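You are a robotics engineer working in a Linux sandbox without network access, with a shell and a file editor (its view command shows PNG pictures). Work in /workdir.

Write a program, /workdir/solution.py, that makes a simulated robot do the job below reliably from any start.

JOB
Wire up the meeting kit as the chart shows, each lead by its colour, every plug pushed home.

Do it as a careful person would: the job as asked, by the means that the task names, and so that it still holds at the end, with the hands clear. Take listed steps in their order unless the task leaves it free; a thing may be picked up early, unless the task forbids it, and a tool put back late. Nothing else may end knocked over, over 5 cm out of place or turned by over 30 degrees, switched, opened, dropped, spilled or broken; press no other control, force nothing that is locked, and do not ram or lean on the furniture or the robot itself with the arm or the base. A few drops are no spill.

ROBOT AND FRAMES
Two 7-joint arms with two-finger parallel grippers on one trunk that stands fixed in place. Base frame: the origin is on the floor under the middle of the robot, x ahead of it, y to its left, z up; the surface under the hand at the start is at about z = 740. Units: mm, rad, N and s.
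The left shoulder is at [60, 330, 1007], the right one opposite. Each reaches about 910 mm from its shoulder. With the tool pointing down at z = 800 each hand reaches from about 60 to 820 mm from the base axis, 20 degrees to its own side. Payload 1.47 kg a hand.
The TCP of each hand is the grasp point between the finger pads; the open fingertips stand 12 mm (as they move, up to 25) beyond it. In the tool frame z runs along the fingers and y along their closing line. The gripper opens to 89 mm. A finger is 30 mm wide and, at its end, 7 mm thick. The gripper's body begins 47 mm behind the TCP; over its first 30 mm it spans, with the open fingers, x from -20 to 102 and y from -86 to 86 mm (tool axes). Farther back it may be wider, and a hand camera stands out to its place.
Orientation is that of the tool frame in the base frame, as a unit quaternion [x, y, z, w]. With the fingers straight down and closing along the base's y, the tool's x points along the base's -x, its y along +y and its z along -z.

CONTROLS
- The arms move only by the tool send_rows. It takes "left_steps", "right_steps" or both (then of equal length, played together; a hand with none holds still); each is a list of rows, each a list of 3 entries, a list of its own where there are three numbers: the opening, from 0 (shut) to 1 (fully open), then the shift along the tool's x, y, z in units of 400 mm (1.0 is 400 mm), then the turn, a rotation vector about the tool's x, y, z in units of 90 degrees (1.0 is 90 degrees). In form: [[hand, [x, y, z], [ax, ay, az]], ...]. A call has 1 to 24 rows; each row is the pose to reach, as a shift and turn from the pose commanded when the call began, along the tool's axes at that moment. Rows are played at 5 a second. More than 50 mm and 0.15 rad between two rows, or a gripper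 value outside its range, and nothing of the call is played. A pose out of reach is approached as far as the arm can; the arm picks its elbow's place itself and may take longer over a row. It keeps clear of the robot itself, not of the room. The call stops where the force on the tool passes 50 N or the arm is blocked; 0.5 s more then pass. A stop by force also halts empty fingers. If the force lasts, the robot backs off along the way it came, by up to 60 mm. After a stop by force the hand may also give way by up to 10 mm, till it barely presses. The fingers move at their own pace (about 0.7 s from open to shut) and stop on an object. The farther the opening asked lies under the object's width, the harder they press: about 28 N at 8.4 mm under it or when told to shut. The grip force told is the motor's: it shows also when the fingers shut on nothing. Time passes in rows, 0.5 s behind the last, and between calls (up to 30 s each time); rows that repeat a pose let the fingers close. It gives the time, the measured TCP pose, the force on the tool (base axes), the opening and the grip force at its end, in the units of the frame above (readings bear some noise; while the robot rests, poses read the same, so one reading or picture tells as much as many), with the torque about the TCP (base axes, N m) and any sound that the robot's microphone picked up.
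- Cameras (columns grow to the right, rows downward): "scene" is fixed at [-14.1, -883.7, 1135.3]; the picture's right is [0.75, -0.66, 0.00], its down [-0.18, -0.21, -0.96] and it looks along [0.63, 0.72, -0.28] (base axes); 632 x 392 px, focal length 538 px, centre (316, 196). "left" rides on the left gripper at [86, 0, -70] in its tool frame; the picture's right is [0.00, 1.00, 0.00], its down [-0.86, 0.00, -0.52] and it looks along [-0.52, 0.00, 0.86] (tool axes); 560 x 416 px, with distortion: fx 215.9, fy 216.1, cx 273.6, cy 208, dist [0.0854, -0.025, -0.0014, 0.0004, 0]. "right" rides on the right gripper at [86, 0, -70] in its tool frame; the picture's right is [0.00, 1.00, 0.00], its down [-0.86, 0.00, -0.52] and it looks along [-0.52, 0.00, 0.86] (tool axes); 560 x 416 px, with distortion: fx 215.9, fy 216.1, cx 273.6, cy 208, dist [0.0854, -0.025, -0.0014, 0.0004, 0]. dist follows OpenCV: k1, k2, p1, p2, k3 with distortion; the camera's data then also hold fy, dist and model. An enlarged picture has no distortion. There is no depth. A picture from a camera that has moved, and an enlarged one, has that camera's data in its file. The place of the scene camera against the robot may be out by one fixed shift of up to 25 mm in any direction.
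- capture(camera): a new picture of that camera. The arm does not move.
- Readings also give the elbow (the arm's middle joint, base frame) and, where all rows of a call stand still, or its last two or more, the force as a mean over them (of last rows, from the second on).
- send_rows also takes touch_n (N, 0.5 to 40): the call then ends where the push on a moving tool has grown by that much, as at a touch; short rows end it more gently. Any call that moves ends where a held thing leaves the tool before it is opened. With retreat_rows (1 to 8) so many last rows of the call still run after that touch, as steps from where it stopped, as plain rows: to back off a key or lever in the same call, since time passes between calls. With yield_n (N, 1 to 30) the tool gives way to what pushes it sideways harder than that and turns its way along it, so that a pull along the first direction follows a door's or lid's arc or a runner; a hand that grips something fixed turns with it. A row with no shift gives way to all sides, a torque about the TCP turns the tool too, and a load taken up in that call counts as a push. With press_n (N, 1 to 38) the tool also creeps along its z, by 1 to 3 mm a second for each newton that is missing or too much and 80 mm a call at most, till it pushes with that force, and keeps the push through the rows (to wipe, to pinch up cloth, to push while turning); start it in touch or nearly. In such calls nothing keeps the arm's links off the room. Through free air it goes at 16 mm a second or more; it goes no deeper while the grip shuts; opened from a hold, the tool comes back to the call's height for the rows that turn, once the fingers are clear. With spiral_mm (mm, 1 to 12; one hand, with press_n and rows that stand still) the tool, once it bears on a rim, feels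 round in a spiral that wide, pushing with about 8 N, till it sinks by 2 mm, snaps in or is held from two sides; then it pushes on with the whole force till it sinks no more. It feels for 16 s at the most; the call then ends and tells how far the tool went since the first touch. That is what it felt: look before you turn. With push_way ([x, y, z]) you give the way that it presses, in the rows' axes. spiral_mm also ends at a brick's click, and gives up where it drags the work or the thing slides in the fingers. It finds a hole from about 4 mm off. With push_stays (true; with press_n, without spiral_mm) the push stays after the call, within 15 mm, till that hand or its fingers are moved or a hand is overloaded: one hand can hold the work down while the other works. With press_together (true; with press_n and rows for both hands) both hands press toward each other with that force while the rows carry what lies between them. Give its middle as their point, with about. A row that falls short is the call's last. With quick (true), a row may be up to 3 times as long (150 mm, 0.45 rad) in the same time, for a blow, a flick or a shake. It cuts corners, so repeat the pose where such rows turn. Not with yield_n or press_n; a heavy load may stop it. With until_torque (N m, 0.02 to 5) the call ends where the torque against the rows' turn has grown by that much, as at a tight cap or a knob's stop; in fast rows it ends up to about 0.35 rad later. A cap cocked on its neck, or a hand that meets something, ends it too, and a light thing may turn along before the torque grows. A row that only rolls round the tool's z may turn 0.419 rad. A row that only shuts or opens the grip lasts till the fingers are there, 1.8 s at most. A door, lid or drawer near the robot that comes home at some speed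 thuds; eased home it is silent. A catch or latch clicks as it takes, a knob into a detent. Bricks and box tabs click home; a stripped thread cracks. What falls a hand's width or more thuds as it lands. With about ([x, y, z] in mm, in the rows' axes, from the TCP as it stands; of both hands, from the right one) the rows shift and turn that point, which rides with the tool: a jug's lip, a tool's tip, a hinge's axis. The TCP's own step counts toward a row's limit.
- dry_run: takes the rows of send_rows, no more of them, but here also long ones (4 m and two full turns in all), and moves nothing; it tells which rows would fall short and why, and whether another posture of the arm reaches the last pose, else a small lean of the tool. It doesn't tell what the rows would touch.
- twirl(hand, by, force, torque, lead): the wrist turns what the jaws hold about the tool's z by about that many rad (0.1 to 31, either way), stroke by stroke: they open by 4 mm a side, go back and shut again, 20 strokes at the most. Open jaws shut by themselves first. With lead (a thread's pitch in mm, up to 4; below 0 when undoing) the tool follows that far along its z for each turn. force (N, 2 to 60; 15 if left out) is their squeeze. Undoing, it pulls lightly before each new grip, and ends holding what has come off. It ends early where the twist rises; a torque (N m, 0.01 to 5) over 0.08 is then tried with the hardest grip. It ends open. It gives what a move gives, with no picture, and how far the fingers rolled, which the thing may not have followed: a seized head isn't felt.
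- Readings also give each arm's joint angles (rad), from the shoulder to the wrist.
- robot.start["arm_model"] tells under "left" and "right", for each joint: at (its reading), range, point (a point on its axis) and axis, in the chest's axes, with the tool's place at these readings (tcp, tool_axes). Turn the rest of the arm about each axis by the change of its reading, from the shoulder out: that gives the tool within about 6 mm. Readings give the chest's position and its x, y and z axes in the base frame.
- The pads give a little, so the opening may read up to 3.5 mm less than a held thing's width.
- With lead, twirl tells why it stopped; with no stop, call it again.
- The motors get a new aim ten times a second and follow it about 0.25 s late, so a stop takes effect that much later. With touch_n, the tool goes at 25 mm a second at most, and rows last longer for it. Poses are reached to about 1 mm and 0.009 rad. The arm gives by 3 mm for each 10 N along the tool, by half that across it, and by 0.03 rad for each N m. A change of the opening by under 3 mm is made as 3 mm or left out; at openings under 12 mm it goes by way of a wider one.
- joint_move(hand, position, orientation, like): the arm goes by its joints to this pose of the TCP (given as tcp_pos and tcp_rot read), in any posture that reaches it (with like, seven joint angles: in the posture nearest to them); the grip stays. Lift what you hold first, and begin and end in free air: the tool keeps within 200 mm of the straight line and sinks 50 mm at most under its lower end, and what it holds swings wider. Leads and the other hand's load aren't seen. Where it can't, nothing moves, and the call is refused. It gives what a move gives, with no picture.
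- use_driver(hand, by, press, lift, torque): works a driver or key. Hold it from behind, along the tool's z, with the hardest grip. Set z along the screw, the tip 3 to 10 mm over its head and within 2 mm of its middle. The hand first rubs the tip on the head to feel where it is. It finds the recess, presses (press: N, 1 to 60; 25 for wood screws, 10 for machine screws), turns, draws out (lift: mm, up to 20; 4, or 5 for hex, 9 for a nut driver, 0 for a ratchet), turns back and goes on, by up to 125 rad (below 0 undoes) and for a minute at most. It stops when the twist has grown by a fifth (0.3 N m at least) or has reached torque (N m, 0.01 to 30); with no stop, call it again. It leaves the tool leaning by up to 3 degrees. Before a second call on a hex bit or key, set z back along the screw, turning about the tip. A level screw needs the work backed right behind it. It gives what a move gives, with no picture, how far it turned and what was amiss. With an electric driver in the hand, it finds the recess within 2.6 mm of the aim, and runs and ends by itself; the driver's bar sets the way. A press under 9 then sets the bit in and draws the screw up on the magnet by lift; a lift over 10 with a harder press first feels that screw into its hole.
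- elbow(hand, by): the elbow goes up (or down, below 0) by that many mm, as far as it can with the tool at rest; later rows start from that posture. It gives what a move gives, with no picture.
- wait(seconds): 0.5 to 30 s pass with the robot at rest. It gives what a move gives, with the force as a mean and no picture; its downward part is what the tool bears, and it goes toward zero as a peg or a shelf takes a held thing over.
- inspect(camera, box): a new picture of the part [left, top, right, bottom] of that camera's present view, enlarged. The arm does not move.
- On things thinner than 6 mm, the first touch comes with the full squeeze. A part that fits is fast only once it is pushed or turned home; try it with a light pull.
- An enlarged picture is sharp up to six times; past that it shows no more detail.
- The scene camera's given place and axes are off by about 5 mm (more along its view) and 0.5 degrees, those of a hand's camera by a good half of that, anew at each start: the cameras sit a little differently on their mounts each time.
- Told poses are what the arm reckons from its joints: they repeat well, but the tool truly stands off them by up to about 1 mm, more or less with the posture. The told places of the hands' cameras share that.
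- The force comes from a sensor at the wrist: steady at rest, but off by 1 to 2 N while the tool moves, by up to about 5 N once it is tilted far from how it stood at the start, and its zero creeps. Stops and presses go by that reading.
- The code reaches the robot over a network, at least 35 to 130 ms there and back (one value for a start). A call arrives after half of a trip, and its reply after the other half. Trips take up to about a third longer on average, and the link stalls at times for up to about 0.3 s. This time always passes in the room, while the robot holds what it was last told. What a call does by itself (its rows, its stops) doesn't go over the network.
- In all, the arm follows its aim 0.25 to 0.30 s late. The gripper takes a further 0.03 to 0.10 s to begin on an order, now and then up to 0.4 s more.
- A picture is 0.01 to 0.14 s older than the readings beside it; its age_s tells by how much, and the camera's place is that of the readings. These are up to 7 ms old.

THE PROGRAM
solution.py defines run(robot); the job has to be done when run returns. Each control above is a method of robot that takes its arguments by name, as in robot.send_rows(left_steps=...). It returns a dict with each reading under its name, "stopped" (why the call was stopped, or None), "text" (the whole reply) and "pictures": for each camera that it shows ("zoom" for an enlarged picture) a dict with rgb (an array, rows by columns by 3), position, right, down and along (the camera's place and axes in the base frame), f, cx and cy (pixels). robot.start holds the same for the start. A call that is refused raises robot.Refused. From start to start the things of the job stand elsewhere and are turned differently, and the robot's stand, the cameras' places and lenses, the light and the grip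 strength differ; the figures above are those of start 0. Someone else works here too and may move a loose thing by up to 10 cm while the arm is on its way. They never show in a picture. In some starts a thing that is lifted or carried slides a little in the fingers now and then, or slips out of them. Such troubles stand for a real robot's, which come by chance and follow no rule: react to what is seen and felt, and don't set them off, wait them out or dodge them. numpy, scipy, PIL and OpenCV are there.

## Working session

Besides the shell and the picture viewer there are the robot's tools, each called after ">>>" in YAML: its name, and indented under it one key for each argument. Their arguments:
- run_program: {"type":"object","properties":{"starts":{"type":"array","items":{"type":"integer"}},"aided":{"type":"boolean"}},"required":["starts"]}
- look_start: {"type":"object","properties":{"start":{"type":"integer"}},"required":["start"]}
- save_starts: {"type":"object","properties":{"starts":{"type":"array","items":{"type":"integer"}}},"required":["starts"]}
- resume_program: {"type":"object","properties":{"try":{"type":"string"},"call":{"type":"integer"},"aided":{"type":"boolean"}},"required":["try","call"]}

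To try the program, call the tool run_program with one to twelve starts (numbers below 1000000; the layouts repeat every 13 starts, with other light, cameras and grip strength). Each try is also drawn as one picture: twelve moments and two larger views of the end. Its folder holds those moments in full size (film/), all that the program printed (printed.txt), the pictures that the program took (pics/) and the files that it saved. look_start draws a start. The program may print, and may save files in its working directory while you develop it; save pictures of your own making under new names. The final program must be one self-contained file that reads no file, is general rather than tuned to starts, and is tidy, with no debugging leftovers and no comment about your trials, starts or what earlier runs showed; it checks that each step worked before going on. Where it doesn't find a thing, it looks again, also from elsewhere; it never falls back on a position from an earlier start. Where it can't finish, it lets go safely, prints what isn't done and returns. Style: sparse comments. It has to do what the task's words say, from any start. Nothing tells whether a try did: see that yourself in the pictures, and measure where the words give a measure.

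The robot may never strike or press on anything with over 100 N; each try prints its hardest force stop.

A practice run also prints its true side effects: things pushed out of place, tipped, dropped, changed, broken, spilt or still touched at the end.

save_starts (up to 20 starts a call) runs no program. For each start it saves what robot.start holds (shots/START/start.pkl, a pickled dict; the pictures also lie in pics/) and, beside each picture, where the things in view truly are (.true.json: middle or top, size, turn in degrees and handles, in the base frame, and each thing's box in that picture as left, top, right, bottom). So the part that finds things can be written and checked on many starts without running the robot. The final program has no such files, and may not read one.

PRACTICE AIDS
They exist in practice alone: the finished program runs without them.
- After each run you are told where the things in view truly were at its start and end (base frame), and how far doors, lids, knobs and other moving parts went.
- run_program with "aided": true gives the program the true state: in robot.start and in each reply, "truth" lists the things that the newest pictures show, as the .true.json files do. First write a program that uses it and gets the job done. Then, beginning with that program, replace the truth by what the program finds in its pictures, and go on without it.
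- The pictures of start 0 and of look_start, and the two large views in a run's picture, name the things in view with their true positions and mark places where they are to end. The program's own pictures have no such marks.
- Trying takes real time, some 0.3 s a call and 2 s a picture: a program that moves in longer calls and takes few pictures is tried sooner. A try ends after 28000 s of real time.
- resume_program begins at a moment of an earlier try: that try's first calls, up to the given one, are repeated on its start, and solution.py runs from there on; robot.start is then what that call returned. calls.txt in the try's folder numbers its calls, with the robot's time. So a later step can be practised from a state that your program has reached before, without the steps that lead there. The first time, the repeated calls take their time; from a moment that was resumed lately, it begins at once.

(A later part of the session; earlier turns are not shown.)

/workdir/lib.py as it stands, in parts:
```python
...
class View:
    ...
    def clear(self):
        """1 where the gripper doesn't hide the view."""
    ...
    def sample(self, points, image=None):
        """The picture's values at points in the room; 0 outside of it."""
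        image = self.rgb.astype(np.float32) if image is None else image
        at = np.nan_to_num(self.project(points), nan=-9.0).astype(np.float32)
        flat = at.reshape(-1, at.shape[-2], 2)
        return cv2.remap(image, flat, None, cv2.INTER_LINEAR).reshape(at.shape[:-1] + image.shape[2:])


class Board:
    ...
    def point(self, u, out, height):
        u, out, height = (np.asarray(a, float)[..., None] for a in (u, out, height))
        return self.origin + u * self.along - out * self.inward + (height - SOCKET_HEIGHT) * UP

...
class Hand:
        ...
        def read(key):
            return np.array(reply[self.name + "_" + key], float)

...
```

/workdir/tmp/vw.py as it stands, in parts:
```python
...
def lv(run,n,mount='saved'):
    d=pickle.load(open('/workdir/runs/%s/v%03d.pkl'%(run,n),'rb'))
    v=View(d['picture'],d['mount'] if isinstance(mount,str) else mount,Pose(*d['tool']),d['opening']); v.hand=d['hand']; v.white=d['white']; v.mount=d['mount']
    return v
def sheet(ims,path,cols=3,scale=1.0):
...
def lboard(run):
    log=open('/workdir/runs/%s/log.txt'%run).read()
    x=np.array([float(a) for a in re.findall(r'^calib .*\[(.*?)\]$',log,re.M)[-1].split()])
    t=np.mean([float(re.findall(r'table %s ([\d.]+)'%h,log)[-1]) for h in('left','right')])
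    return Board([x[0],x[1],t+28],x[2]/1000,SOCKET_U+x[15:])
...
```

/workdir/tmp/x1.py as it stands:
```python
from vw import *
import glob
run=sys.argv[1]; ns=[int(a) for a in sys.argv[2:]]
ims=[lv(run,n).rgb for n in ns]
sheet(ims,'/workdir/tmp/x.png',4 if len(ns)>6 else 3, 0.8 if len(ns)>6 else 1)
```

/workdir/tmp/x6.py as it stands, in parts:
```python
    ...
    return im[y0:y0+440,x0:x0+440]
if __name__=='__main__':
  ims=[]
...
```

View /workdir/tmp/x.png

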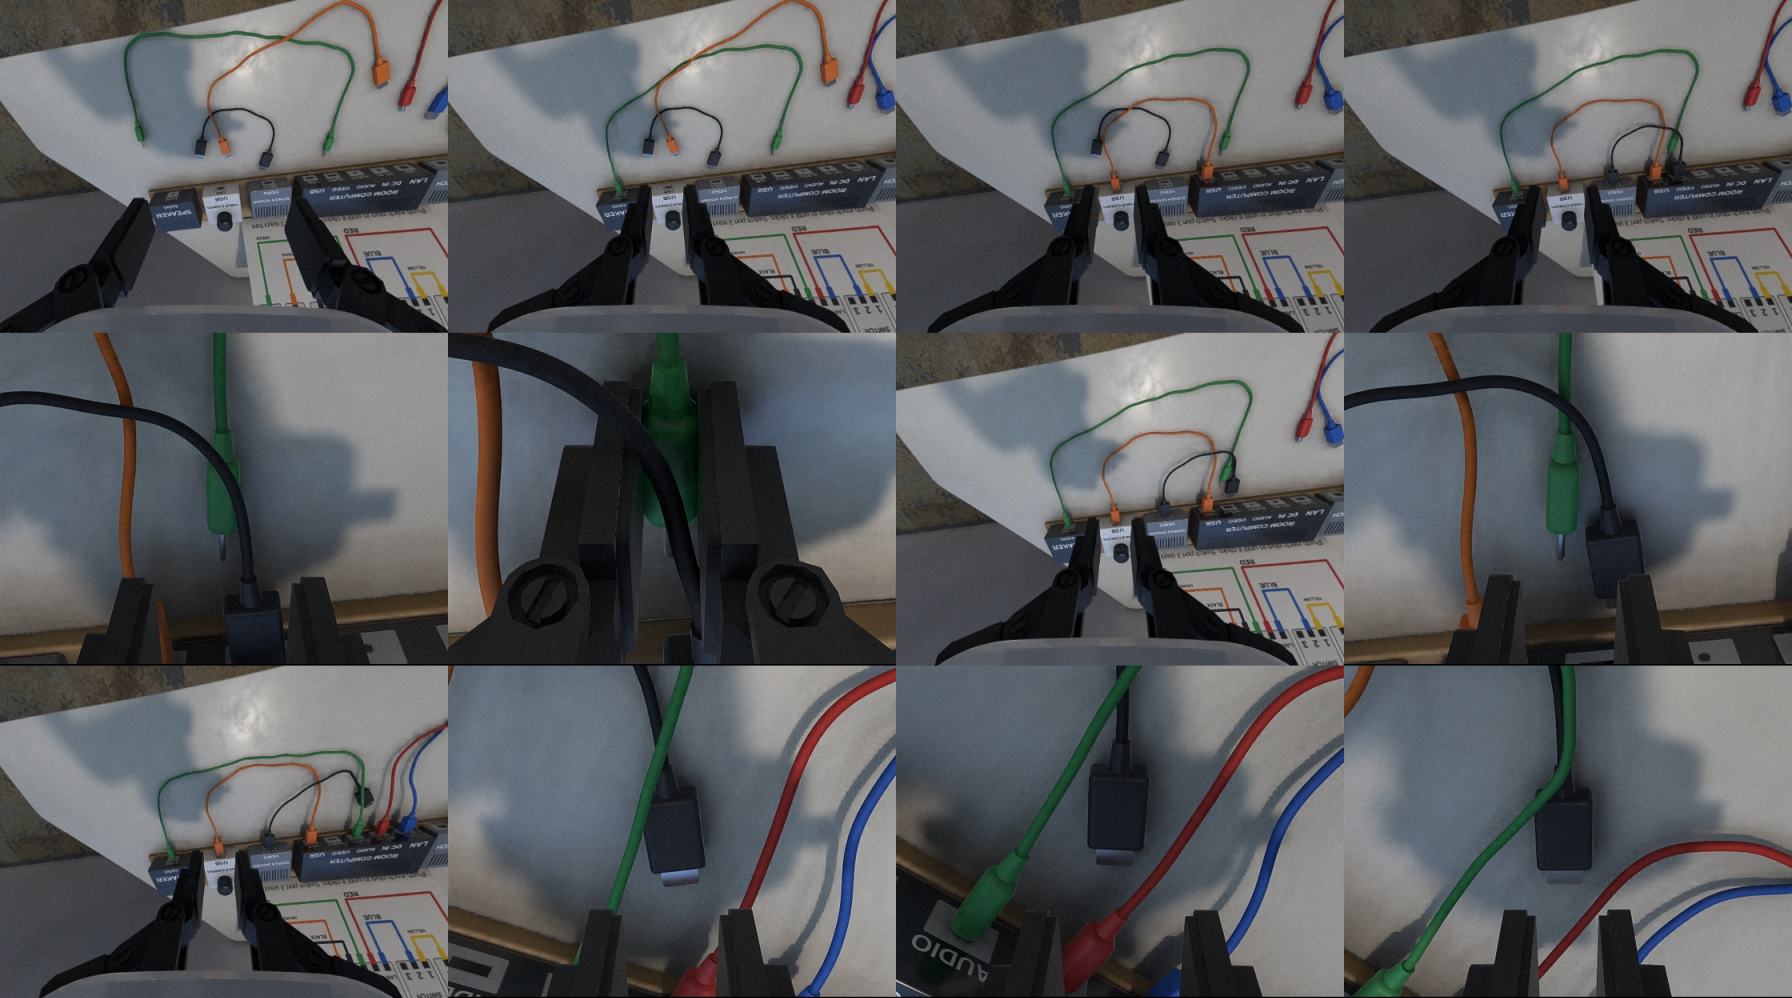

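```bash
cd /workdir/tmp; python3 x1.py 016_start9 12 57 59 62 68 71 80 83 84 86 94 102; grep "TRUTH" ../runs/016_start9/log.txt | head -24; sed -n '/pic 59 /,/pic 66 /p' ../runs/016_start9/log.txt | cut -c1-150; grep calib ../runs/016_start9/log.txt ../runs/016_start18/log.txt
```

```text
   TRUTH hover red est-true [-0.89  0.54 -3.1 ] yaw -0.336 tilt 90 [740.0, 753.0]
   TRUTH held red est-true [-0.91  0.7  -4.07] yaw -0.269 tilt 90 [740.0, 753.0]
   TRUTH held red est-true [ 1.78  0.8  -3.55] yaw 0.193 tilt 90 [762.0, 775.0]
   TRUTH hover green est-true [-0.94  1.76 -3.6 ] yaw 0.299 tilt 90 [740.0, 752.0]
   TRUTH held green est-true [-0.95  0.99 -3.6 ] yaw 0.093 tilt 90 [740.0, 752.0]
   TRUTH held green est-true [ 0.31  1.27 -3.66] yaw -0.059 tilt 90 [763.0, 775.0]
   TRUTH hover orange est-true [-1.21  2.   -0.25] yaw -0.275 tilt 90 [740.0, 752.0]
   TRUTH held orange est-true [-1.2   0.32 -0.25] yaw 0.656 tilt 90 [740.0, 752.0]
   TRUTH held orange est-true [-3.22  1.58 -0.12] yaw -0.009 tilt 90 [762.0, 774.0]
   TRUTH hover orange est-true [ 0.15  1.53 -0.25] yaw -0.223 tilt 90 [740.0, 752.0]
   TRUTH held orange est-true [-0.86  0.51 -0.24] yaw -0.226 tilt 90 [740.0, 752.0]
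   TRUTH held orange est-true [-2.93  2.29 -1.11] yaw -0.267 tilt 90 [762.0, 775.0]
   TRUTH hover green est-true [-0.23  1.63 -0.25] yaw 0.235 tilt 90 [740.0, 752.0]
   TRUTH held green est-true [-0.16  0.89 -0.23] yaw 0.068 tilt 90 [740.0, 752.0]
   TRUTH held green est-true [-3.2   1.82 -0.46] yaw 0.258 tilt 90 [763.0, 775.0]
   TRUTH hover yellow est-true [-1.15  1.35 -3.6 ] yaw 0.379 tilt 90 [740.0, 754.0]
   TRUTH held yellow est-true [-1.12  0.4  -3.56] yaw -0.542 tilt 90 [740.0, 754.0]
   TRUTH held yellow est-true [ 1.68  1.58 -3.66] yaw -0.182 tilt 90 [761.0, 775.0]
   TRUTH hover yellow est-true [ 0.52  2.25 -3.6 ] yaw -0.138 tilt 90 [740.0, 754.0]
   TRUTH held yellow est-true [-0.51  1.21 -3.61] yaw 0.094 tilt 90 [740.0, 754.0]
   TRUTH held yellow est-true [ 2.71  2.32 -3.18] yaw -0.158 tilt 91 [761.0, 776.0]
   TRUTH hover blue est-true [ 3.75 -0.51 -3.6 ] yaw 0.396 tilt 90 [740.0, 754.0]
   TRUTH hover blue est-true [ 3.67  0.08 -3.6 ] yaw 0.526 tilt 90 [740.0, 754.0]
   TRUTH hover blue est-true [ 3.91 -0.37 -3.6 ] yaw 0.433 tilt 90 [740.0, 754.0]
   pic 59 left 649
close 1.248 0.899 [ 2.07 -6.85  0.2 ] -0.063 -0.019
close 1.248 0.841 [-28.56  -4.77   0.21] 3.071 -0.042
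   TRUTH hover blue est-true [ 3.75 -0.51 -3.6 ] yaw 0.396 tilt 90 [740.0, 754.0]
grasp 5 [2.99 3.38 3.73 2.43 5.11 1.4  4.91 2.   3.25 2.6 ]
   left 438.3 [478.2 403.2 817.7] F [0.1 0.  0.3] o 22.0 j7 2.609 el 196.1  
   left 442.8 [478.4 403.5 766.3] F [0.2 0.  0.6] o 22.0 j7 2.513 el 190.9  stopped in row 20 (left hand): the force on the tool changed by as much as
   left 444.3 [478.2 402.3 841.4] F [ 0.4 -0.4  0. ] o 22.0 j7 2.637 el 195.0  
=== SETBACK blue
   left 445.7 [499.1 289.8 997.9] F [0.3 0.  0. ] o 22.0 j7 2.759 el 170.1  
   pic 60 left 216
   pic 61 right 216
survey 0 [('blue', [49.0, 170.0], 0.26, 1.17), ('blue', [307.0, 119.0], 0.13, 1.09), ('red', [313.0, 19.0], 0.0, 1.1)]
costs [0.81, 1.5, 2.45]
=== TAKE blue 3
plan left False 1.635
   left 447.6 [460.4 400.7 840.8] F [ 0.2 -0.3  0.3] o 22.0 j7 2.653 el 182.0  
   pic 62 left 649
close 1.247 0.899 [ 3.18 -2.37  0.17] -0.061 -0.016
close 1.247 0.811 [-27.53  -0.29   0.15] 3.062 -0.025
   TRUTH hover blue est-true [ 3.67  0.08 -3.6 ] yaw 0.526 tilt 90 [740.0, 754.0]
grasp 7 [2.99 3.41 3.78 2.41 5.05 1.4  4.88 2.   3.25 2.6 ]
   left 449.5 [490.3 406.3 817.9] F [0.3 0.  0.1] o 22.0 j7 2.581 el 191.0  
   left 454.0 [489.9 406.6 766.7] F [0.3 0.2 0.2] o 22.0 j7 2.501 el 188.8  stopped in row 20 (left hand): the force on the tool changed by as much as
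   left 455.4 [490.  405.9 841.7] F [ 0.5 -0.5  0. ] o 22.0 j7 2.618 el 193.0  
=== SETBACK blue
   left 456.9 [499.1 290.  997.9] F [ 0.3  0.  -0.1] o 22.0 j7 2.759 el 171.1  
   pic 63 left 216
   pic 64 right 216
survey 0 [('blue', [49.0, 170.0], 0.26, 1.19), ('blue', [307.0, 119.0], 0.13, 1.09), ('red', [313.0, 19.0], 0.0, 1.09)]
costs [0.98, 1.67, 2.45]
=== TAKE blue 3
plan left False 1.634
   left 458.8 [460.3 401.6 841.4] F [-0.1  0.   0. ] o 22.0 j7 2.651 el 181.9  
   pic 65 left 649
close 1.25 0.881 [ 3.3  -2.88  0.19] -0.062 -0.018
close 1.25 0.85 [-27.28  -0.92   0.18] 3.075 -0.038
   TRUTH hover blue est-true [ 3.91 -0.37 -3.6 ] yaw 0.433 tilt 90 [740.0, 754.0]
grasp 3 [2.86 3.25 3.61 2.38 5.09 1.4  4.86 2.   3.33 2.6 ]
   left 460.4 [466.9 401.  823.5] F [ 0.2 -0.2  0.1] o 22.0 j7 2.592 el 187.1  
   left 465.1 [466.5 401.5 770.1] F [ 0.  -0.3  1.2] o 22.0 j7 2.508 el 187.8  stopped in row 20 (left hand): the force on the tool changed by as much
   left 466.5 [466.3 401.9 841.2] F [0.5 0.1 0. ] o 22.0 j7 2.611 el 186.1  
=== SETBACK blue
   left 467.9 [499.7 290.5 997.8] F [0.5 0.1 0.2] o 22.0 j7 2.763 el 172.0  
   pic 66 left 216
../runs/016_start9/log.txt:calib 37 0.124 [0.69 0.81 0.91 0.96 1.2 ] [648.68 455.49   0.73   0.54  -0.51  -3.64  -1.25  -7.47  -2.8    3.88  -0.55  -1.26  -4.62   4.89   0.09   0.11  -0.    -0.1   -0.13  -0.21   0.19  -0.08  -0.18  -0.29  -0.08  -0.27   0.86   0.58]
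../runs/016_start18/log.txt:calib 31 0.122 [0.69 0.7  0.81 0.96 1.07] [602.02 303.53  -7.72  -0.21   0.69  -2.53   8.58  -3.64   5.49  -4.74   3.65  -8.86   3.45  -1.16   4.69  -1.77  -0.53  -0.64  -0.67  -0.35   0.38   0.34   0.44   0.68   0.61   0.45   0.     0.  ]
```

View /workdir/tmp/x.png

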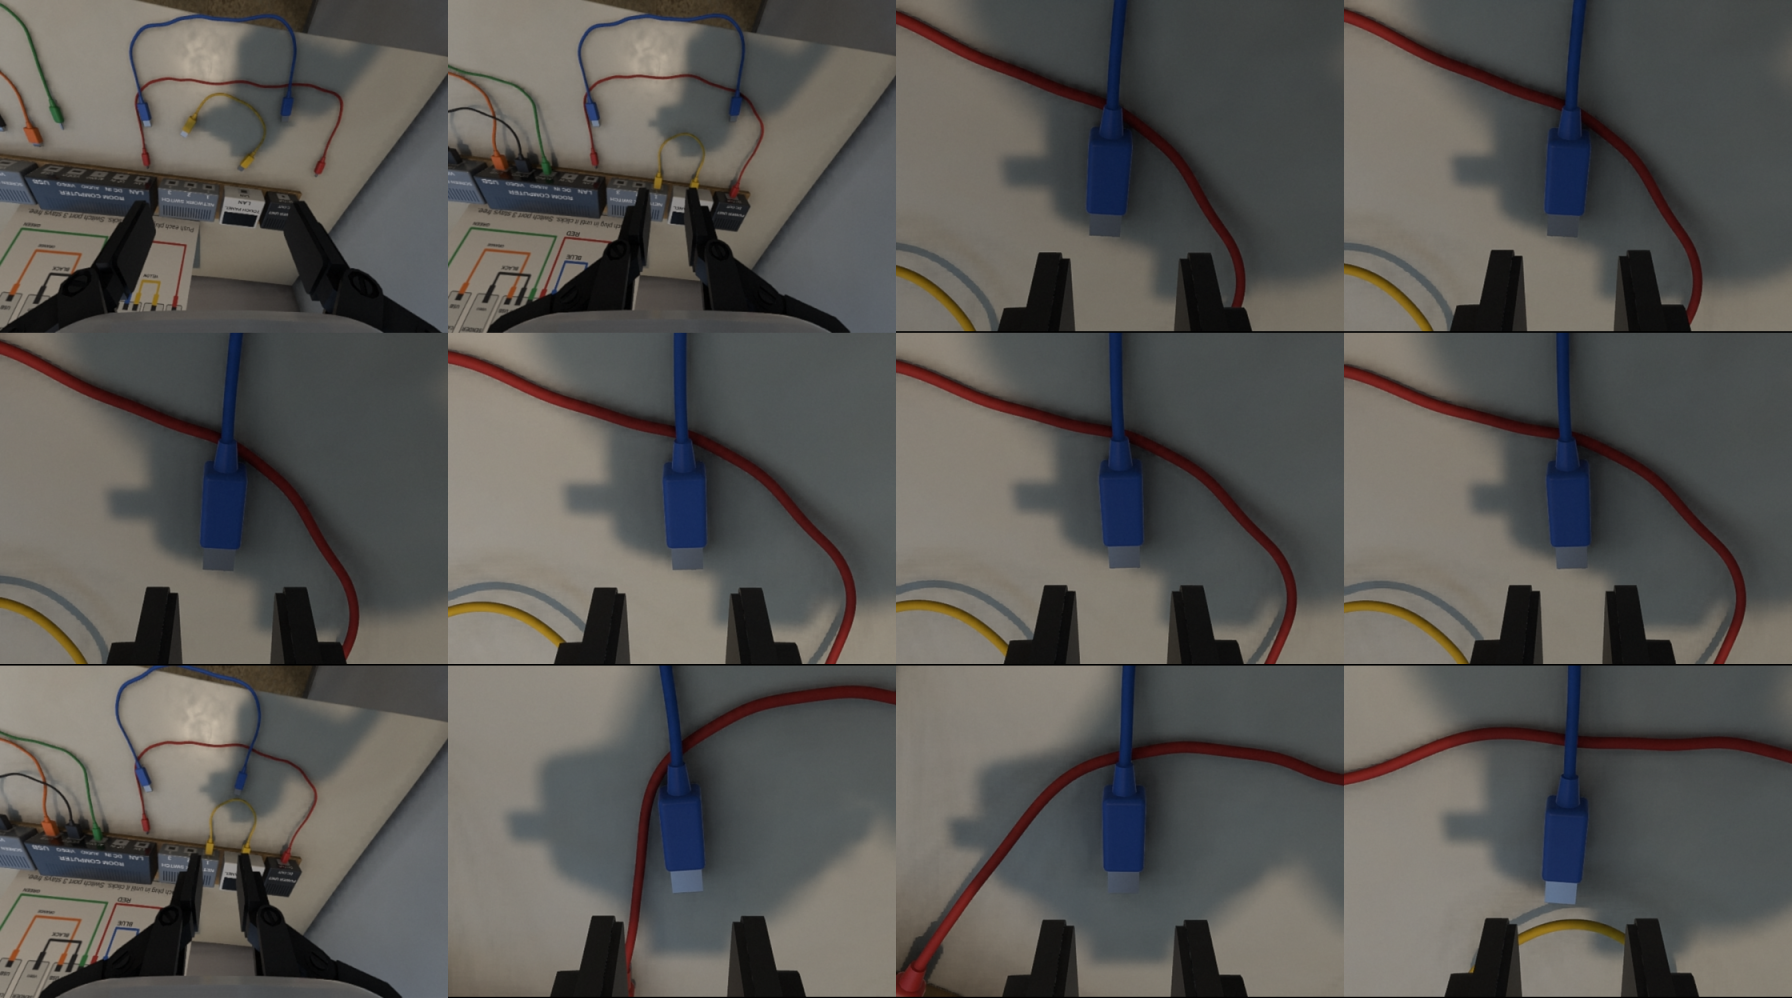

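```bash
cd /workdir; head -32 runs/016_start9/log.txt | cut -c1-170; grep -n "766\.\|76[0-9]\.[0-9]\]" runs/016_start9/log.txt | cut -c1-120 | head -60
```

```text
board [648. 452. 768.] 0.0 0.718
   left 5.1 [ 497.8  291.1 1000.7] F [ 0.  -0.2 -0.2] o 88.7 j7 2.754 el 171.0  
   pic 1 left 216
   right 7.3 [ 497.4 -290.3  999.7] F [ 0.4  0.1 -0.2] o 88.7 j7 -2.794 el -363.0  
   left 15.0 [567.7  96.9 844.5] F [ 0.   0.1 -0.1] o 88.7 j7 -2.602 el 261.0  
   left 16.4 [568.4  97.3 800.2] F [0.1 0.  0. ] o 23.9 j7 -2.608 el 255.0  
   left 20.1 [568.1  97.2 761.3] F [0.  0.2 0.3] o 23.9 j7 -2.601 el 248.9  stopped in row 15 (left hand): the force on the tool changed by as much as was asked; the comm
   left 21.3 [568.2  97.  761.3] F [-2.   0.9  5.2] o 23.9 j7 -2.599 el 247.9  
   left 22.7 [566.9  97.4 837.7] F [-0.1  0.  -0.3] o 88.7 j7 -2.595 el 263.0  
touch left 736.354
   left 24.7 [582.4 257.6 844. ] F [ 0.3 -0.1  0.1] o 88.7 j7 -2.7 el 312.1  
   left 26.9 [581.8 258.8 800. ] F [-0.4 -0.3 -0.1] o 23.6 j7 -2.695 el 309.9  
   left 30.6 [582.3 259.1 761.5] F [-0.4  0.1  0.8] o 23.6 j7 -2.69 el 308.9  stopped in row 15 (left hand): the force on the tool changed by as much as was asked; the co
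   left 31.8 [582.4 259.  761.4] F [-2.   0.2  5.7] o 23.9 j7 -2.688 el 308.9  
   left 33.2 [581.9 259.  838.7] F [-0.1  0.1 -0.2] o 88.3 j7 -2.69 el 314.1  
touch left 736.454
table left 736.404
   pic 2 right 216
   left 34.3 [582.3 259.3 841. ] F [-0.1 -0.1  0. ] o 88.3 j7 -2.69 el 313.8  
   left 36.1 [ 498.2  290.3 1000.2] F [-0.1  0.3  0.1] o 88.3 j7 -2.798 el 363.0  
   right 37.9 [ 567.8 -171.3  844.2] F [-0.2  0.3 -0.6] o 88.7 j7 -2.738 el -286.9  
   right 39.3 [ 567.9 -170.8  799.6] F [-0.8  0.  -0.3] o 23.9 j7 -2.73 el -280.8  
   right 42.7 [ 568.2 -171.   764.8] F [-0.1  0.   0.6] o 23.9 j7 -2.726 el -276.9  stopped in row 14 (right hand): the force on the tool changed by as much as was asked;
   right 43.9 [ 568.3 -170.8  764.8] F [-3.  -0.7  6. ] o 23.9 j7 -2.724 el -276.9  
   right 45.3 [ 567.3 -171.2  841.6] F [-0.4  0.  -0.4] o 88.7 j7 -2.723 el -289.2  
touch right 739.854
   right 46.3 [ 567.6 -205.4  844.6] F [-0.9 -0.3 -0.5] o 88.7 j7 -2.791 el -299.0  
   right 47.7 [ 567.7 -204.9  799.8] F [-0.1 -0.1 -0.1] o 23.6 j7 -2.801 el -290.0  
   right 51.1 [ 567.6 -205.2  764.6] F [-0.5 -0.2  0. ] o 23.6 j7 -2.8 el -287.1  stopped in row 14 (right hand): the force on the tool changed by as much as was asked; t
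   right 52.3 [ 567.8 -205.1  764.6] F [-3.4 -0.9  6. ] o 23.6 j7 -2.798 el -287.1  
   right 53.8 [ 567.4 -204.6  841. ] F [-0.1 -0.3 -0.5] o 88.3 j7 -2.793 el -296.9  
touch right 739.646
7:   left 20.1 [568.1  97.2 761.3] F [0.  0.2 0.3] o 23.9 j7 -2.601 el 248.9  stopped in row 15 (left hand): the force o
8:   left 21.3 [568.2  97.  761.3] F [-2.   0.9  5.2] o 23.9 j7 -2.599 el 247.9  
13:   left 30.6 [582.3 259.1 761.5] F [-0.4  0.1  0.8] o 23.6 j7 -2.69 el 308.9  stopped in row 15 (left hand): the forc
14:   left 31.8 [582.4 259.  761.4] F [-2.   0.2  5.7] o 23.9 j7 -2.688 el 308.9  
23:   right 42.7 [ 568.2 -171.   764.8] F [-0.1  0.   0.6] o 23.9 j7 -2.726 el -276.9  stopped in row 14 (right hand): t
24:   right 43.9 [ 568.3 -170.8  764.8] F [-3.  -0.7  6. ] o 23.9 j7 -2.724 el -276.9  
29:   right 51.1 [ 567.6 -205.2  764.6] F [-0.5 -0.2  0. ] o 23.6 j7 -2.8 el -287.1  stopped in row 14 (right hand): the
30:   right 52.3 [ 567.8 -205.1  764.6] F [-3.4 -0.9  6. ] o 23.6 j7 -2.798 el -287.1  
70:   left 95.9 [571.1 515.3 763.1] F [ 0.1  0.1 -0.1] o 27.2 j7 2.681 el 349.0  
71:   left 97.1 [571.1 515.3 763.3] F [-0.1  0.   0. ] o 12.7 j7 2.681 el 349.0  
148:   right 175.6 [587.1 -54.6 766.7] F [ 0.3  0.1 -0.3] o 30.4 j7 -2.644 el -229.0  
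149:   right 176.8 [587.  -54.7 766.7] F [ 0.3 -0.1 -0.1] o 17.3 j7 -2.644 el -229.0  
183:   right 207.5 [ 563.9 -112.3  766.3] F [ 0.7  0.1 -0.1] o 34.8 j7 -2.707 el -280.1  
184:   right 208.8 [ 563.9 -112.3  766.5] F [0.4 0.2 0. ] o 20.7 j7 -2.707 el -280.1  
217:   right 243.9 [ 567.2 -151.4  766.7] F [ 0.5  0.  -0.2] o 34.8 j7 -2.124 el -270.9  
218:   right 245.1 [ 567.1 -151.5  766.5] F [ 0.4 -0.1 -0.3] o 21.3 j7 -2.124 el -270.9  
252:   right 276.9 [ 586.5 -306.3  766.2] F [ 0.3  0.1 -0.3] o 30.8 j7 -2.625 el -354.0  
253:   right 278.3 [ 586.6 -306.3  766.3] F [ 0.5  0.2 -0.1] o 17.3 j7 -2.625 el -354.0  
288:   right 311.6 [ 559.5 -366.4  766.3] F [ 0.3 -0.1 -0.1] o 26.8 j7 -2.651 el -411.1  
289:   right 313.0 [ 559.4 -366.3  766.4] F [ 0.4 -0.1  0.3] o 12.0 j7 -2.651 el -411.1  
364:   left 394.8 [521.1 236.8 763.5] F [ 0.2 -0.2  0.3] o 28.9 j7 2.386 el 211.9  
365:   left 396.0 [522.  236.1 763.5] F [ 0.2 -0.6  0.8] o 15.2 j7 2.386 el 211.9  
404:   left 442.8 [478.4 403.5 766.3] F [0.2 0.  0.6] o 22.0 j7 2.513 el 190.9  stopped in row 20 (left hand): the force
421:   left 454.0 [489.9 406.6 766.7] F [0.3 0.2 0.2] o 22.0 j7 2.501 el 188.8  stopped in row 20 (left hand): the force
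476:   left 492.5 [470.5 401.7 767.7] F [ 0.1 -0.5  1.8] o 28.9 j7 2.531 el 207.0  stopped in row 19 (left hand): the fo
493:   left 514.8 [469.8 401.5 768.1] F [ 0.4 -0.1  1.5] o 22.0 j7 2.522 el 203.1  stopped in row 19 (left hand): the fo
527:   left 559.2 [431.1 395.4 768.3] F [0.1 0.2 1.9] o 14.8 j7 2.522 el 208.8  stopped in row 19 (left hand): the force
544:   left 581.4 [484.6 404.6 764.2] F [ 0.5 -0.1  0.4] o 22.8 j7 2.519 el 203.0  stopped in row 20 (left hand): the fo
545:   left 582.5 [484.5 404.7 764.2] F [0.3 0.3 0.5] o 14.8 j7 2.519 el 203.0  
549:   left 590.7 [504.4 326.2 764.4] F [0.5 0.1 0. ] o 14.8 j7 2.557 el 183.0  
550:   left 591.7 [504.3 326.3 764.4] F [0.6 0.1 0.2] o 14.8 j7 2.555 el 183.0  
551:   left 592.8 [504.3 326.2 764.4] F [0.6 0.  0.1] o 24.9 j7 2.555 el 183.0  
591:   left 625.4 [613.1 149.8 762.9] F [0.3 0.3 0.2] o 26.8 j7 -2.698 el 311.1  
592:   left 626.6 [613.  149.8 762.8] F [0.3 0.3 0.2] o 12.7 j7 -2.698 el 311.1  
627:   left 656.5 [538.7 152.3 763.3] F [0.3 0.3 0.3] o 22.8 j7 -2.269 el 271.1  
628:   left 657.5 [538.6 152.3 763.4] F [0.4 0.3 0.4] o 14.8 j7 -2.269 el 270.9  
633:   left 665.5 [593.5 154.8 764.1] F [0.4 0.2 0. ] o 14.8 j7 -2.786 el 275.9  
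634:   left 666.6 [593.5 154.8 764.1] F [0.3 0.2 0.1] o 24.9 j7 -2.787 el 275.9  
653:   left 678.5 [578.8 153.3 763.2] F [0.2 0.3 0.2] o 28.9 j7 -2.616 el 270.1  
654:   left 679.7 [578.8 153.3 763.2] F [0.2 0.3 0.3] o 14.8 j7 -2.616 el 270.1  
699:   left 724.7 [488.7 328.3 764.2] F [0.2 0.7 0.7] o 15.2 j7 2.492 el 195.1  
```

```bash
cd /workdir; for r in runs/01[56]_*; do echo $r $(grep "^touch\|^table" $r/log.txt | awk '{print $1,$2,$3}' | tr '\n' ' ') ; done; head -20 runs/016_start9/calls.txt | cut -c1-250
```

```text
runs/015_start10 table left 740.36 table right 740.56
runs/015_start11 table left 740.549 table right 738.949
runs/015_start12 table left 740.06 table right 740.36
runs/015_start13 table left 740.26 table right 740.06
runs/015_start17 table left 739.949 table right 740.654
runs/015_start5 table left 740.346 table right 740.154
runs/015_start6 table left 740.157 table right 740.346
runs/015_start7 table left 740.246 table right 739.357
runs/015_start8 table left 740.246 table right 740.557
runs/015_start9 table left 736.554 table right 739.654 table left 736.654 table right 739.746 table left 736.454 table right 739.746
runs/016_start11 touch left 740.649 touch left 740.449 table left 740.549 touch right 738.96 touch right 738.869 table right 738.914
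runs/016_start14 touch left 740.16 touch left 740.16 table left 740.16 touch right 739.16 touch right 739.443 table right 739.301
runs/016_start15 touch left 740.057 touch left 740.057 table left 740.057 touch right 739.846 touch right 739.657 table right 739.751
runs/016_start16 touch left 740.263 touch left 740.363 table left 740.313 touch right 739.863 touch right 739.763 table right 739.813
runs/016_start17 touch left 740.154 touch left 740.249 table left 740.201 touch right 740.754 touch right 740.749 table right 740.751
runs/016_start18 touch left 740.357 touch left 740.266 table left 740.311 touch right 739.249 touch right 739.066 table right 739.157
runs/016_start19 touch left 740.454 touch left 740.354 table left 740.404 touch right 739.646 touch right 739.554 table right 739.6
runs/016_start20 touch left 740.343 touch left 740.343 table left 740.343 touch right 739.76 touch right 739.643 table right 739.701
runs/016_start23 touch left 739.557 touch left 739.566 table left 739.561 touch right 740.249 touch right 740.249 table right 740.249
runs/016_start4 touch left 740.857 touch left 740.671 table left 740.764 touch right 740.057 touch right 740.043 table right 740.05
runs/016_start8 touch left 740.246 touch left 740.257 table left 740.251 touch right 740.357 touch right 740.346 table right 740.351
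runs/016_start9 touch left 736.354 touch left 736.454 table left 736.404 touch right 739.854 touch right 739.646 table right 739.75
1 5.1 s joint_move
2 5.2 s capture
3 7.3 s joint_move
4 15.0 s joint_move
5 16.4 s send_rows
6 20.1 s send_rows
7 21.3 s send_rows
8 22.7 s send_rows
9 24.7 s joint_move
10 26.9 s send_rows
11 30.6 s send_rows
12 31.8 s send_rows
13 33.2 s send_rows
14 33.4 s capture
15 34.3 s send_rows
16 36.1 s joint_move
17 37.9 s joint_move
18 39.3 s send_rows
19 42.7 s send_rows
20 43.9 s send_rows
```

```bash
cd /workdir/tmp; sed -n '/pic 74 /,/pic 77 /p' ../runs/016_start17/log.txt | cut -c1-170; grep -n "verify 6" -B3 ../runs/016_start17/log.txt | cut -c1-120; python3 x1.py 016_start17 70 74 75 76 78 79 94 98 99 100 101 102
```

```text
   pic 74 right 654
close 0.798 0.589 [-28.82   1.33   0.  ] -3.046 0.003
close 0.798 0.378 [-5.63  3.14  0.  ] 0.067 -0.002
close 0.634 0.752 [ 1.25  4.34 -0.11] 0.104 0.0
close 0.634 0.472 [-25.03   1.6   -0.07] -3.041 0.009
   TRUTH hover red est-true [ 0.84 -0.53  1.25] yaw 0.485 tilt 90 [740.0, 753.0]
grasp 0 [1.98 2.53 3.36 2.09 4.05 3.33 4.29 4.62 2.93 5.39]
   right 534.8 [551.2 -24.1 822.3] F [-0.3  0.  -0.4] o 26.9 j7 -2.536 el -231.9  
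   right 539.4 [551.4 -24.8 767.6] F [-0.2 -0.4 -0.4] o 26.9 j7 -2.529 el -222.0  
   right 540.6 [551.5 -24.7 767.7] F [-0.1  0.  -0.2] o 13.1 j7 -2.529 el -222.0  
width 0.1
   pic 75 right 764
   TRUTH held red est-true [0.83 0.13 0.25] yaw 0.281 tilt 90 [740.0, 753.0]
in hand [-0.51 -0.36 -0.01] 0.571
   right 546.1 [606.9   2.1 802.4] F [-0.4 -0.6 -0.6] o 13.1 j7 -2.559 el -212.8  
   right 547.3 [607.    2.2 789.6] F [-0.6 -0.2 -0.3] o 13.1 j7 -2.581 el -208.2  
   pic 76 right 764
   TRUTH held red est-true [ 0.74 -0.23  1.16] yaw 0.648 tilt 90 [762.0, 775.0]
in hand [ 0.09 -0.61 -0.  ] 0.562
hole [ 0.   -0.6   0.25] 0.909 shift [9.26 0.11 0.  ]
   right 549.0 [616.3   1.9 789.8] F [-1.  -0.3 -0.4] o 12.9 j7 -2.59 el -207.1  
   right 550.6 [622.9   2.  789.2] F [-2.1  0.2 -2. ] o 12.9 j7 -2.597 el -206.0  
   right 551.8 [624.4   2.  789.2] F [-4.1 -1.2 -1.8] o 12.9 j7 -2.595 el -206.2  
   right 553.0 [625.8   2.2 789.4] F [-6.  -1.6 -0.7] o 12.9 j7 -2.597 el -206.0  
   right 554.2 [626.9   2.2 789.4] F [-10.6  -3.    1. ] o 12.9 j7 -2.599 el -204.9  
   right 555.4 [627.9   2.4 789.3] F [-13.6  -3.1   2. ] o 12.9 j7 -2.602 el -205.1  
   right 556.6 [628.8   2.2 789.7] F [-17.2  -4.2   3.5] o 12.9 j7 -2.602 el -205.0  
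   right 557.8 [629.4   2.2 789.7] F [-20.8  -4.4   3.3] o 12.9 j7 -2.606 el -204.9  
   right 559.0 [629.7   2.2 789.8] F [-24.7  -4.4   4.9] o 12.9 j7 -2.609 el -204.9  
   right 560.2 [629.9   2.2 790. ] F [-28.3  -5.2   5.3] o 12.9 j7 -2.611 el -204.7  
   right 561.4 [630.1   2.3 790. ] F [-33.5  -6.4   5.2] o 12.9 j7 -2.615 el -205.1  
   right 562.6 [630.6   2.2 789.8] F [-37.   -6.6   7. ] o 13.1 j7 -2.618 el -205.0  
   right 563.8 [633.4   2.1 789.4] F [-32.6  -4.    3.5] o 13.1 j7 -2.627 el -205.1 heard: snap 
   right 565.0 [633.5   2.1 789.5] F [-36.1  -5.4   5. ] o 13.1 j7 -2.627 el -204.0  
   right 566.8 [632.8   2.  789.6] F [-5.  -2.   0.5] o 13.1 j7 -2.623 el -204.0  
   right 568.2 [632.4   0.9 790.1] F [-3.  -1.7  0.8] o 23.2 j7 -2.625 el -204.9  
   right 569.4 [633.3   2.  846. ] F [-0.7  0.1 -0.8] o 23.2 j7 -2.62 el -210.1  
   right 572.2 [ 501.  -289.8 1000.2] F [-0.4 -0.5 -0.5] o 23.2 j7 -2.81 el -359.0  
   pic 77 left 216
719-   pic 101 left 865
720-verify 5 blue [-0.44 -0.7   0.02] 0.973
721-   pic 102 left 864
722:verify 6 red [-3.41 -0.93 -0.11] 1.0
--
1024-   pic 154 left 865
1025-verify 5 blue [-0.44 -0.42  0.03] 0.955
1026-   pic 155 left 864
1027:verify 6 red [-3.95 -0.6  -0.05] 1.0
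```

View /workdir/tmp/x.png

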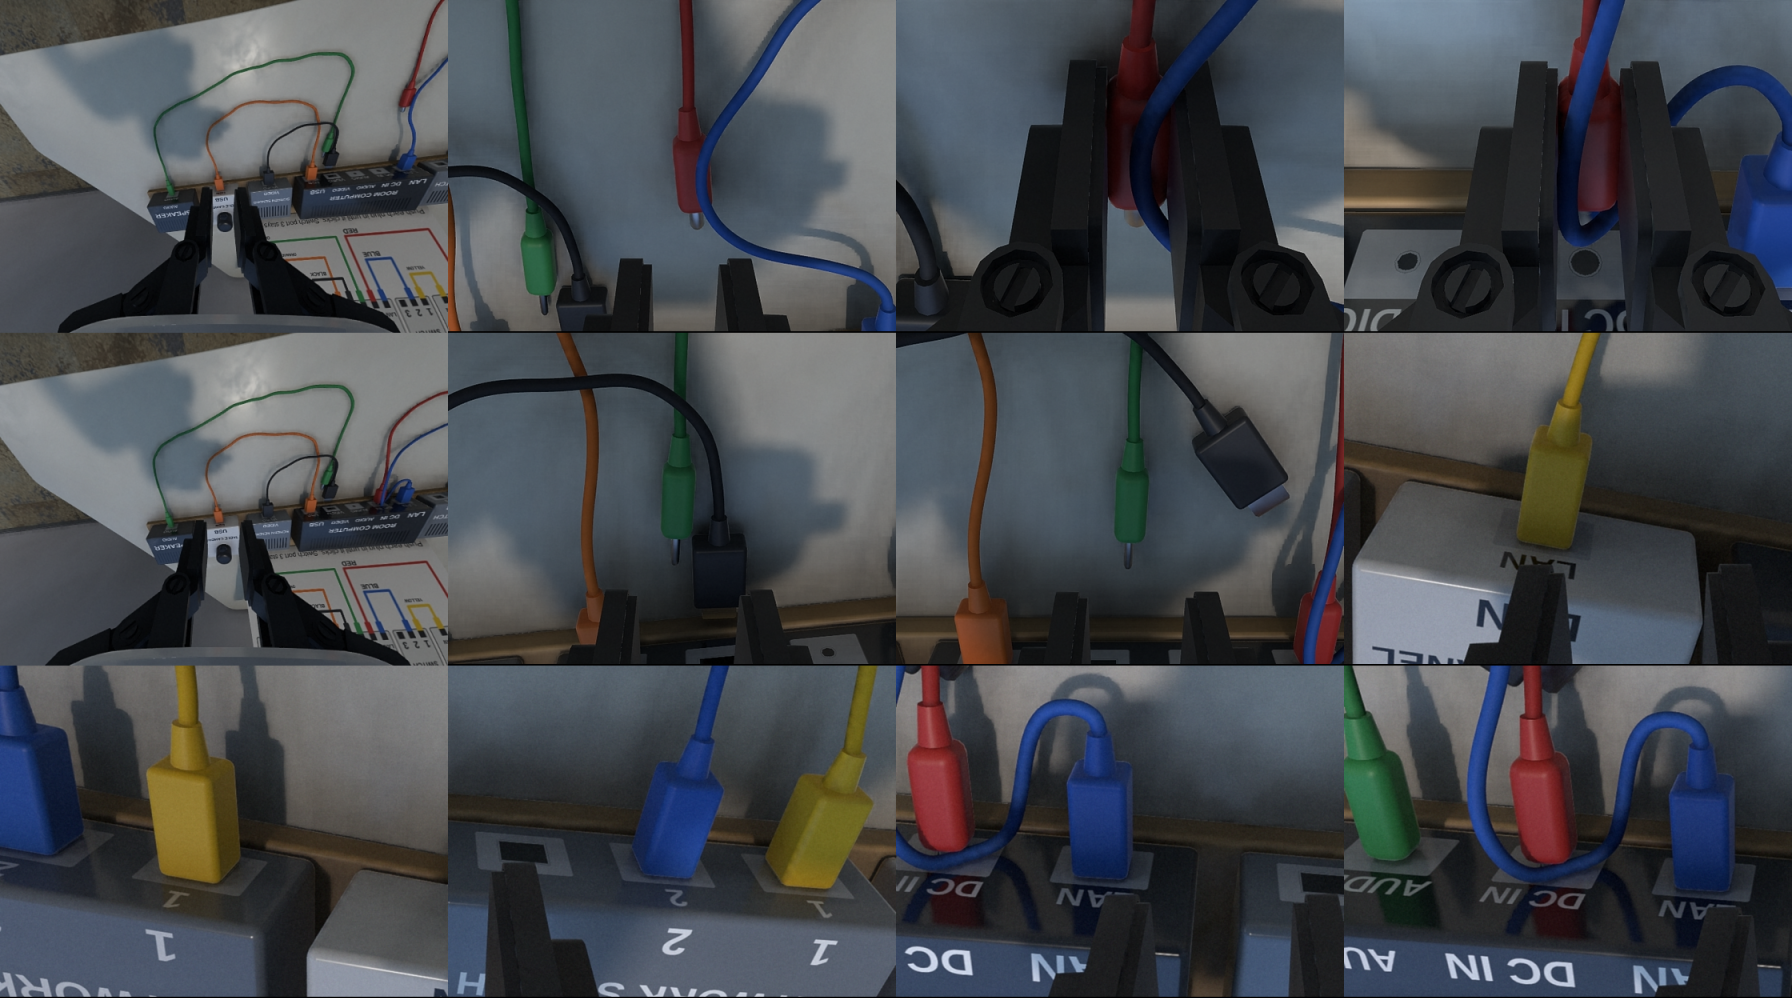

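```bash
cd /workdir/tmp; cat > top.py <<'E'
from vw import *
def steps(run):
    """list of (left pic, right pic, seated set before, survey list, taken (colour,index), success)"""
    out=[]; seated=set(); pics=[]
    L=open('/workdir/runs/%s/log.txt'%run).read().splitlines()
    cur=None
    for l in L:
        w=l.split()
        if not w: continue
        if w[0]=='pic': pics.append(int(w[1]))
        if w[0]=='survey' and w[1]=='0':
            if cur and cur['take'] and cur['ok']: seated=seated|{cur['take'][1]}
            cur=dict(pics=pics[-2:],seated=set(seated),loose=eval(l.split(' ',2)[2]),take=None,ok=True); out.append(cur)
        if l.startswith('=== TAKE'): cur['take']=(w[2],int(w[3]))
        if l.startswith('=== SETBACK'): cur['ok']=False
        if w[0]=='verify': break
    return out
def mosaic(run,st,board,res=1.0):
    u,out=np.meshgrid(np.arange(-140,960,res),np.arange(-10,300,res))
    P=board.point(u,out,3); ims=[]; d=[]
    for n in st['pics']:
        v=lv(run,n); s=v.sample(P,np.dstack([v.rgb/v.white*200,v.clear()]).astype(np.float32))
        ims.append(s[...,:3]); d.append(np.linalg.norm(P-v.origin,axis=-1)+1e4*(s[...,3]<0.9))
    return np.where((d[0]<d[1])[...,None],ims[0],ims[1]).clip(0,255).astype(np.uint8)
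if __name__=='__main__':
    run=sys.argv[1]; b=lboard(run); ims=[]
    for st in steps(run)[:int(sys.argv[2]) if len(sys.argv)>2 else 14]:
        im=mosaic(run,st,b,1.25); cv2.putText(im,str(st['take'])+str(st['ok']),(5,235),0,0.6,(255,0,255),2); ims.append(im)
    sheet(ims,'x.png',2)
E
python3 top.py 016_start19
```

```text
(no output)
```

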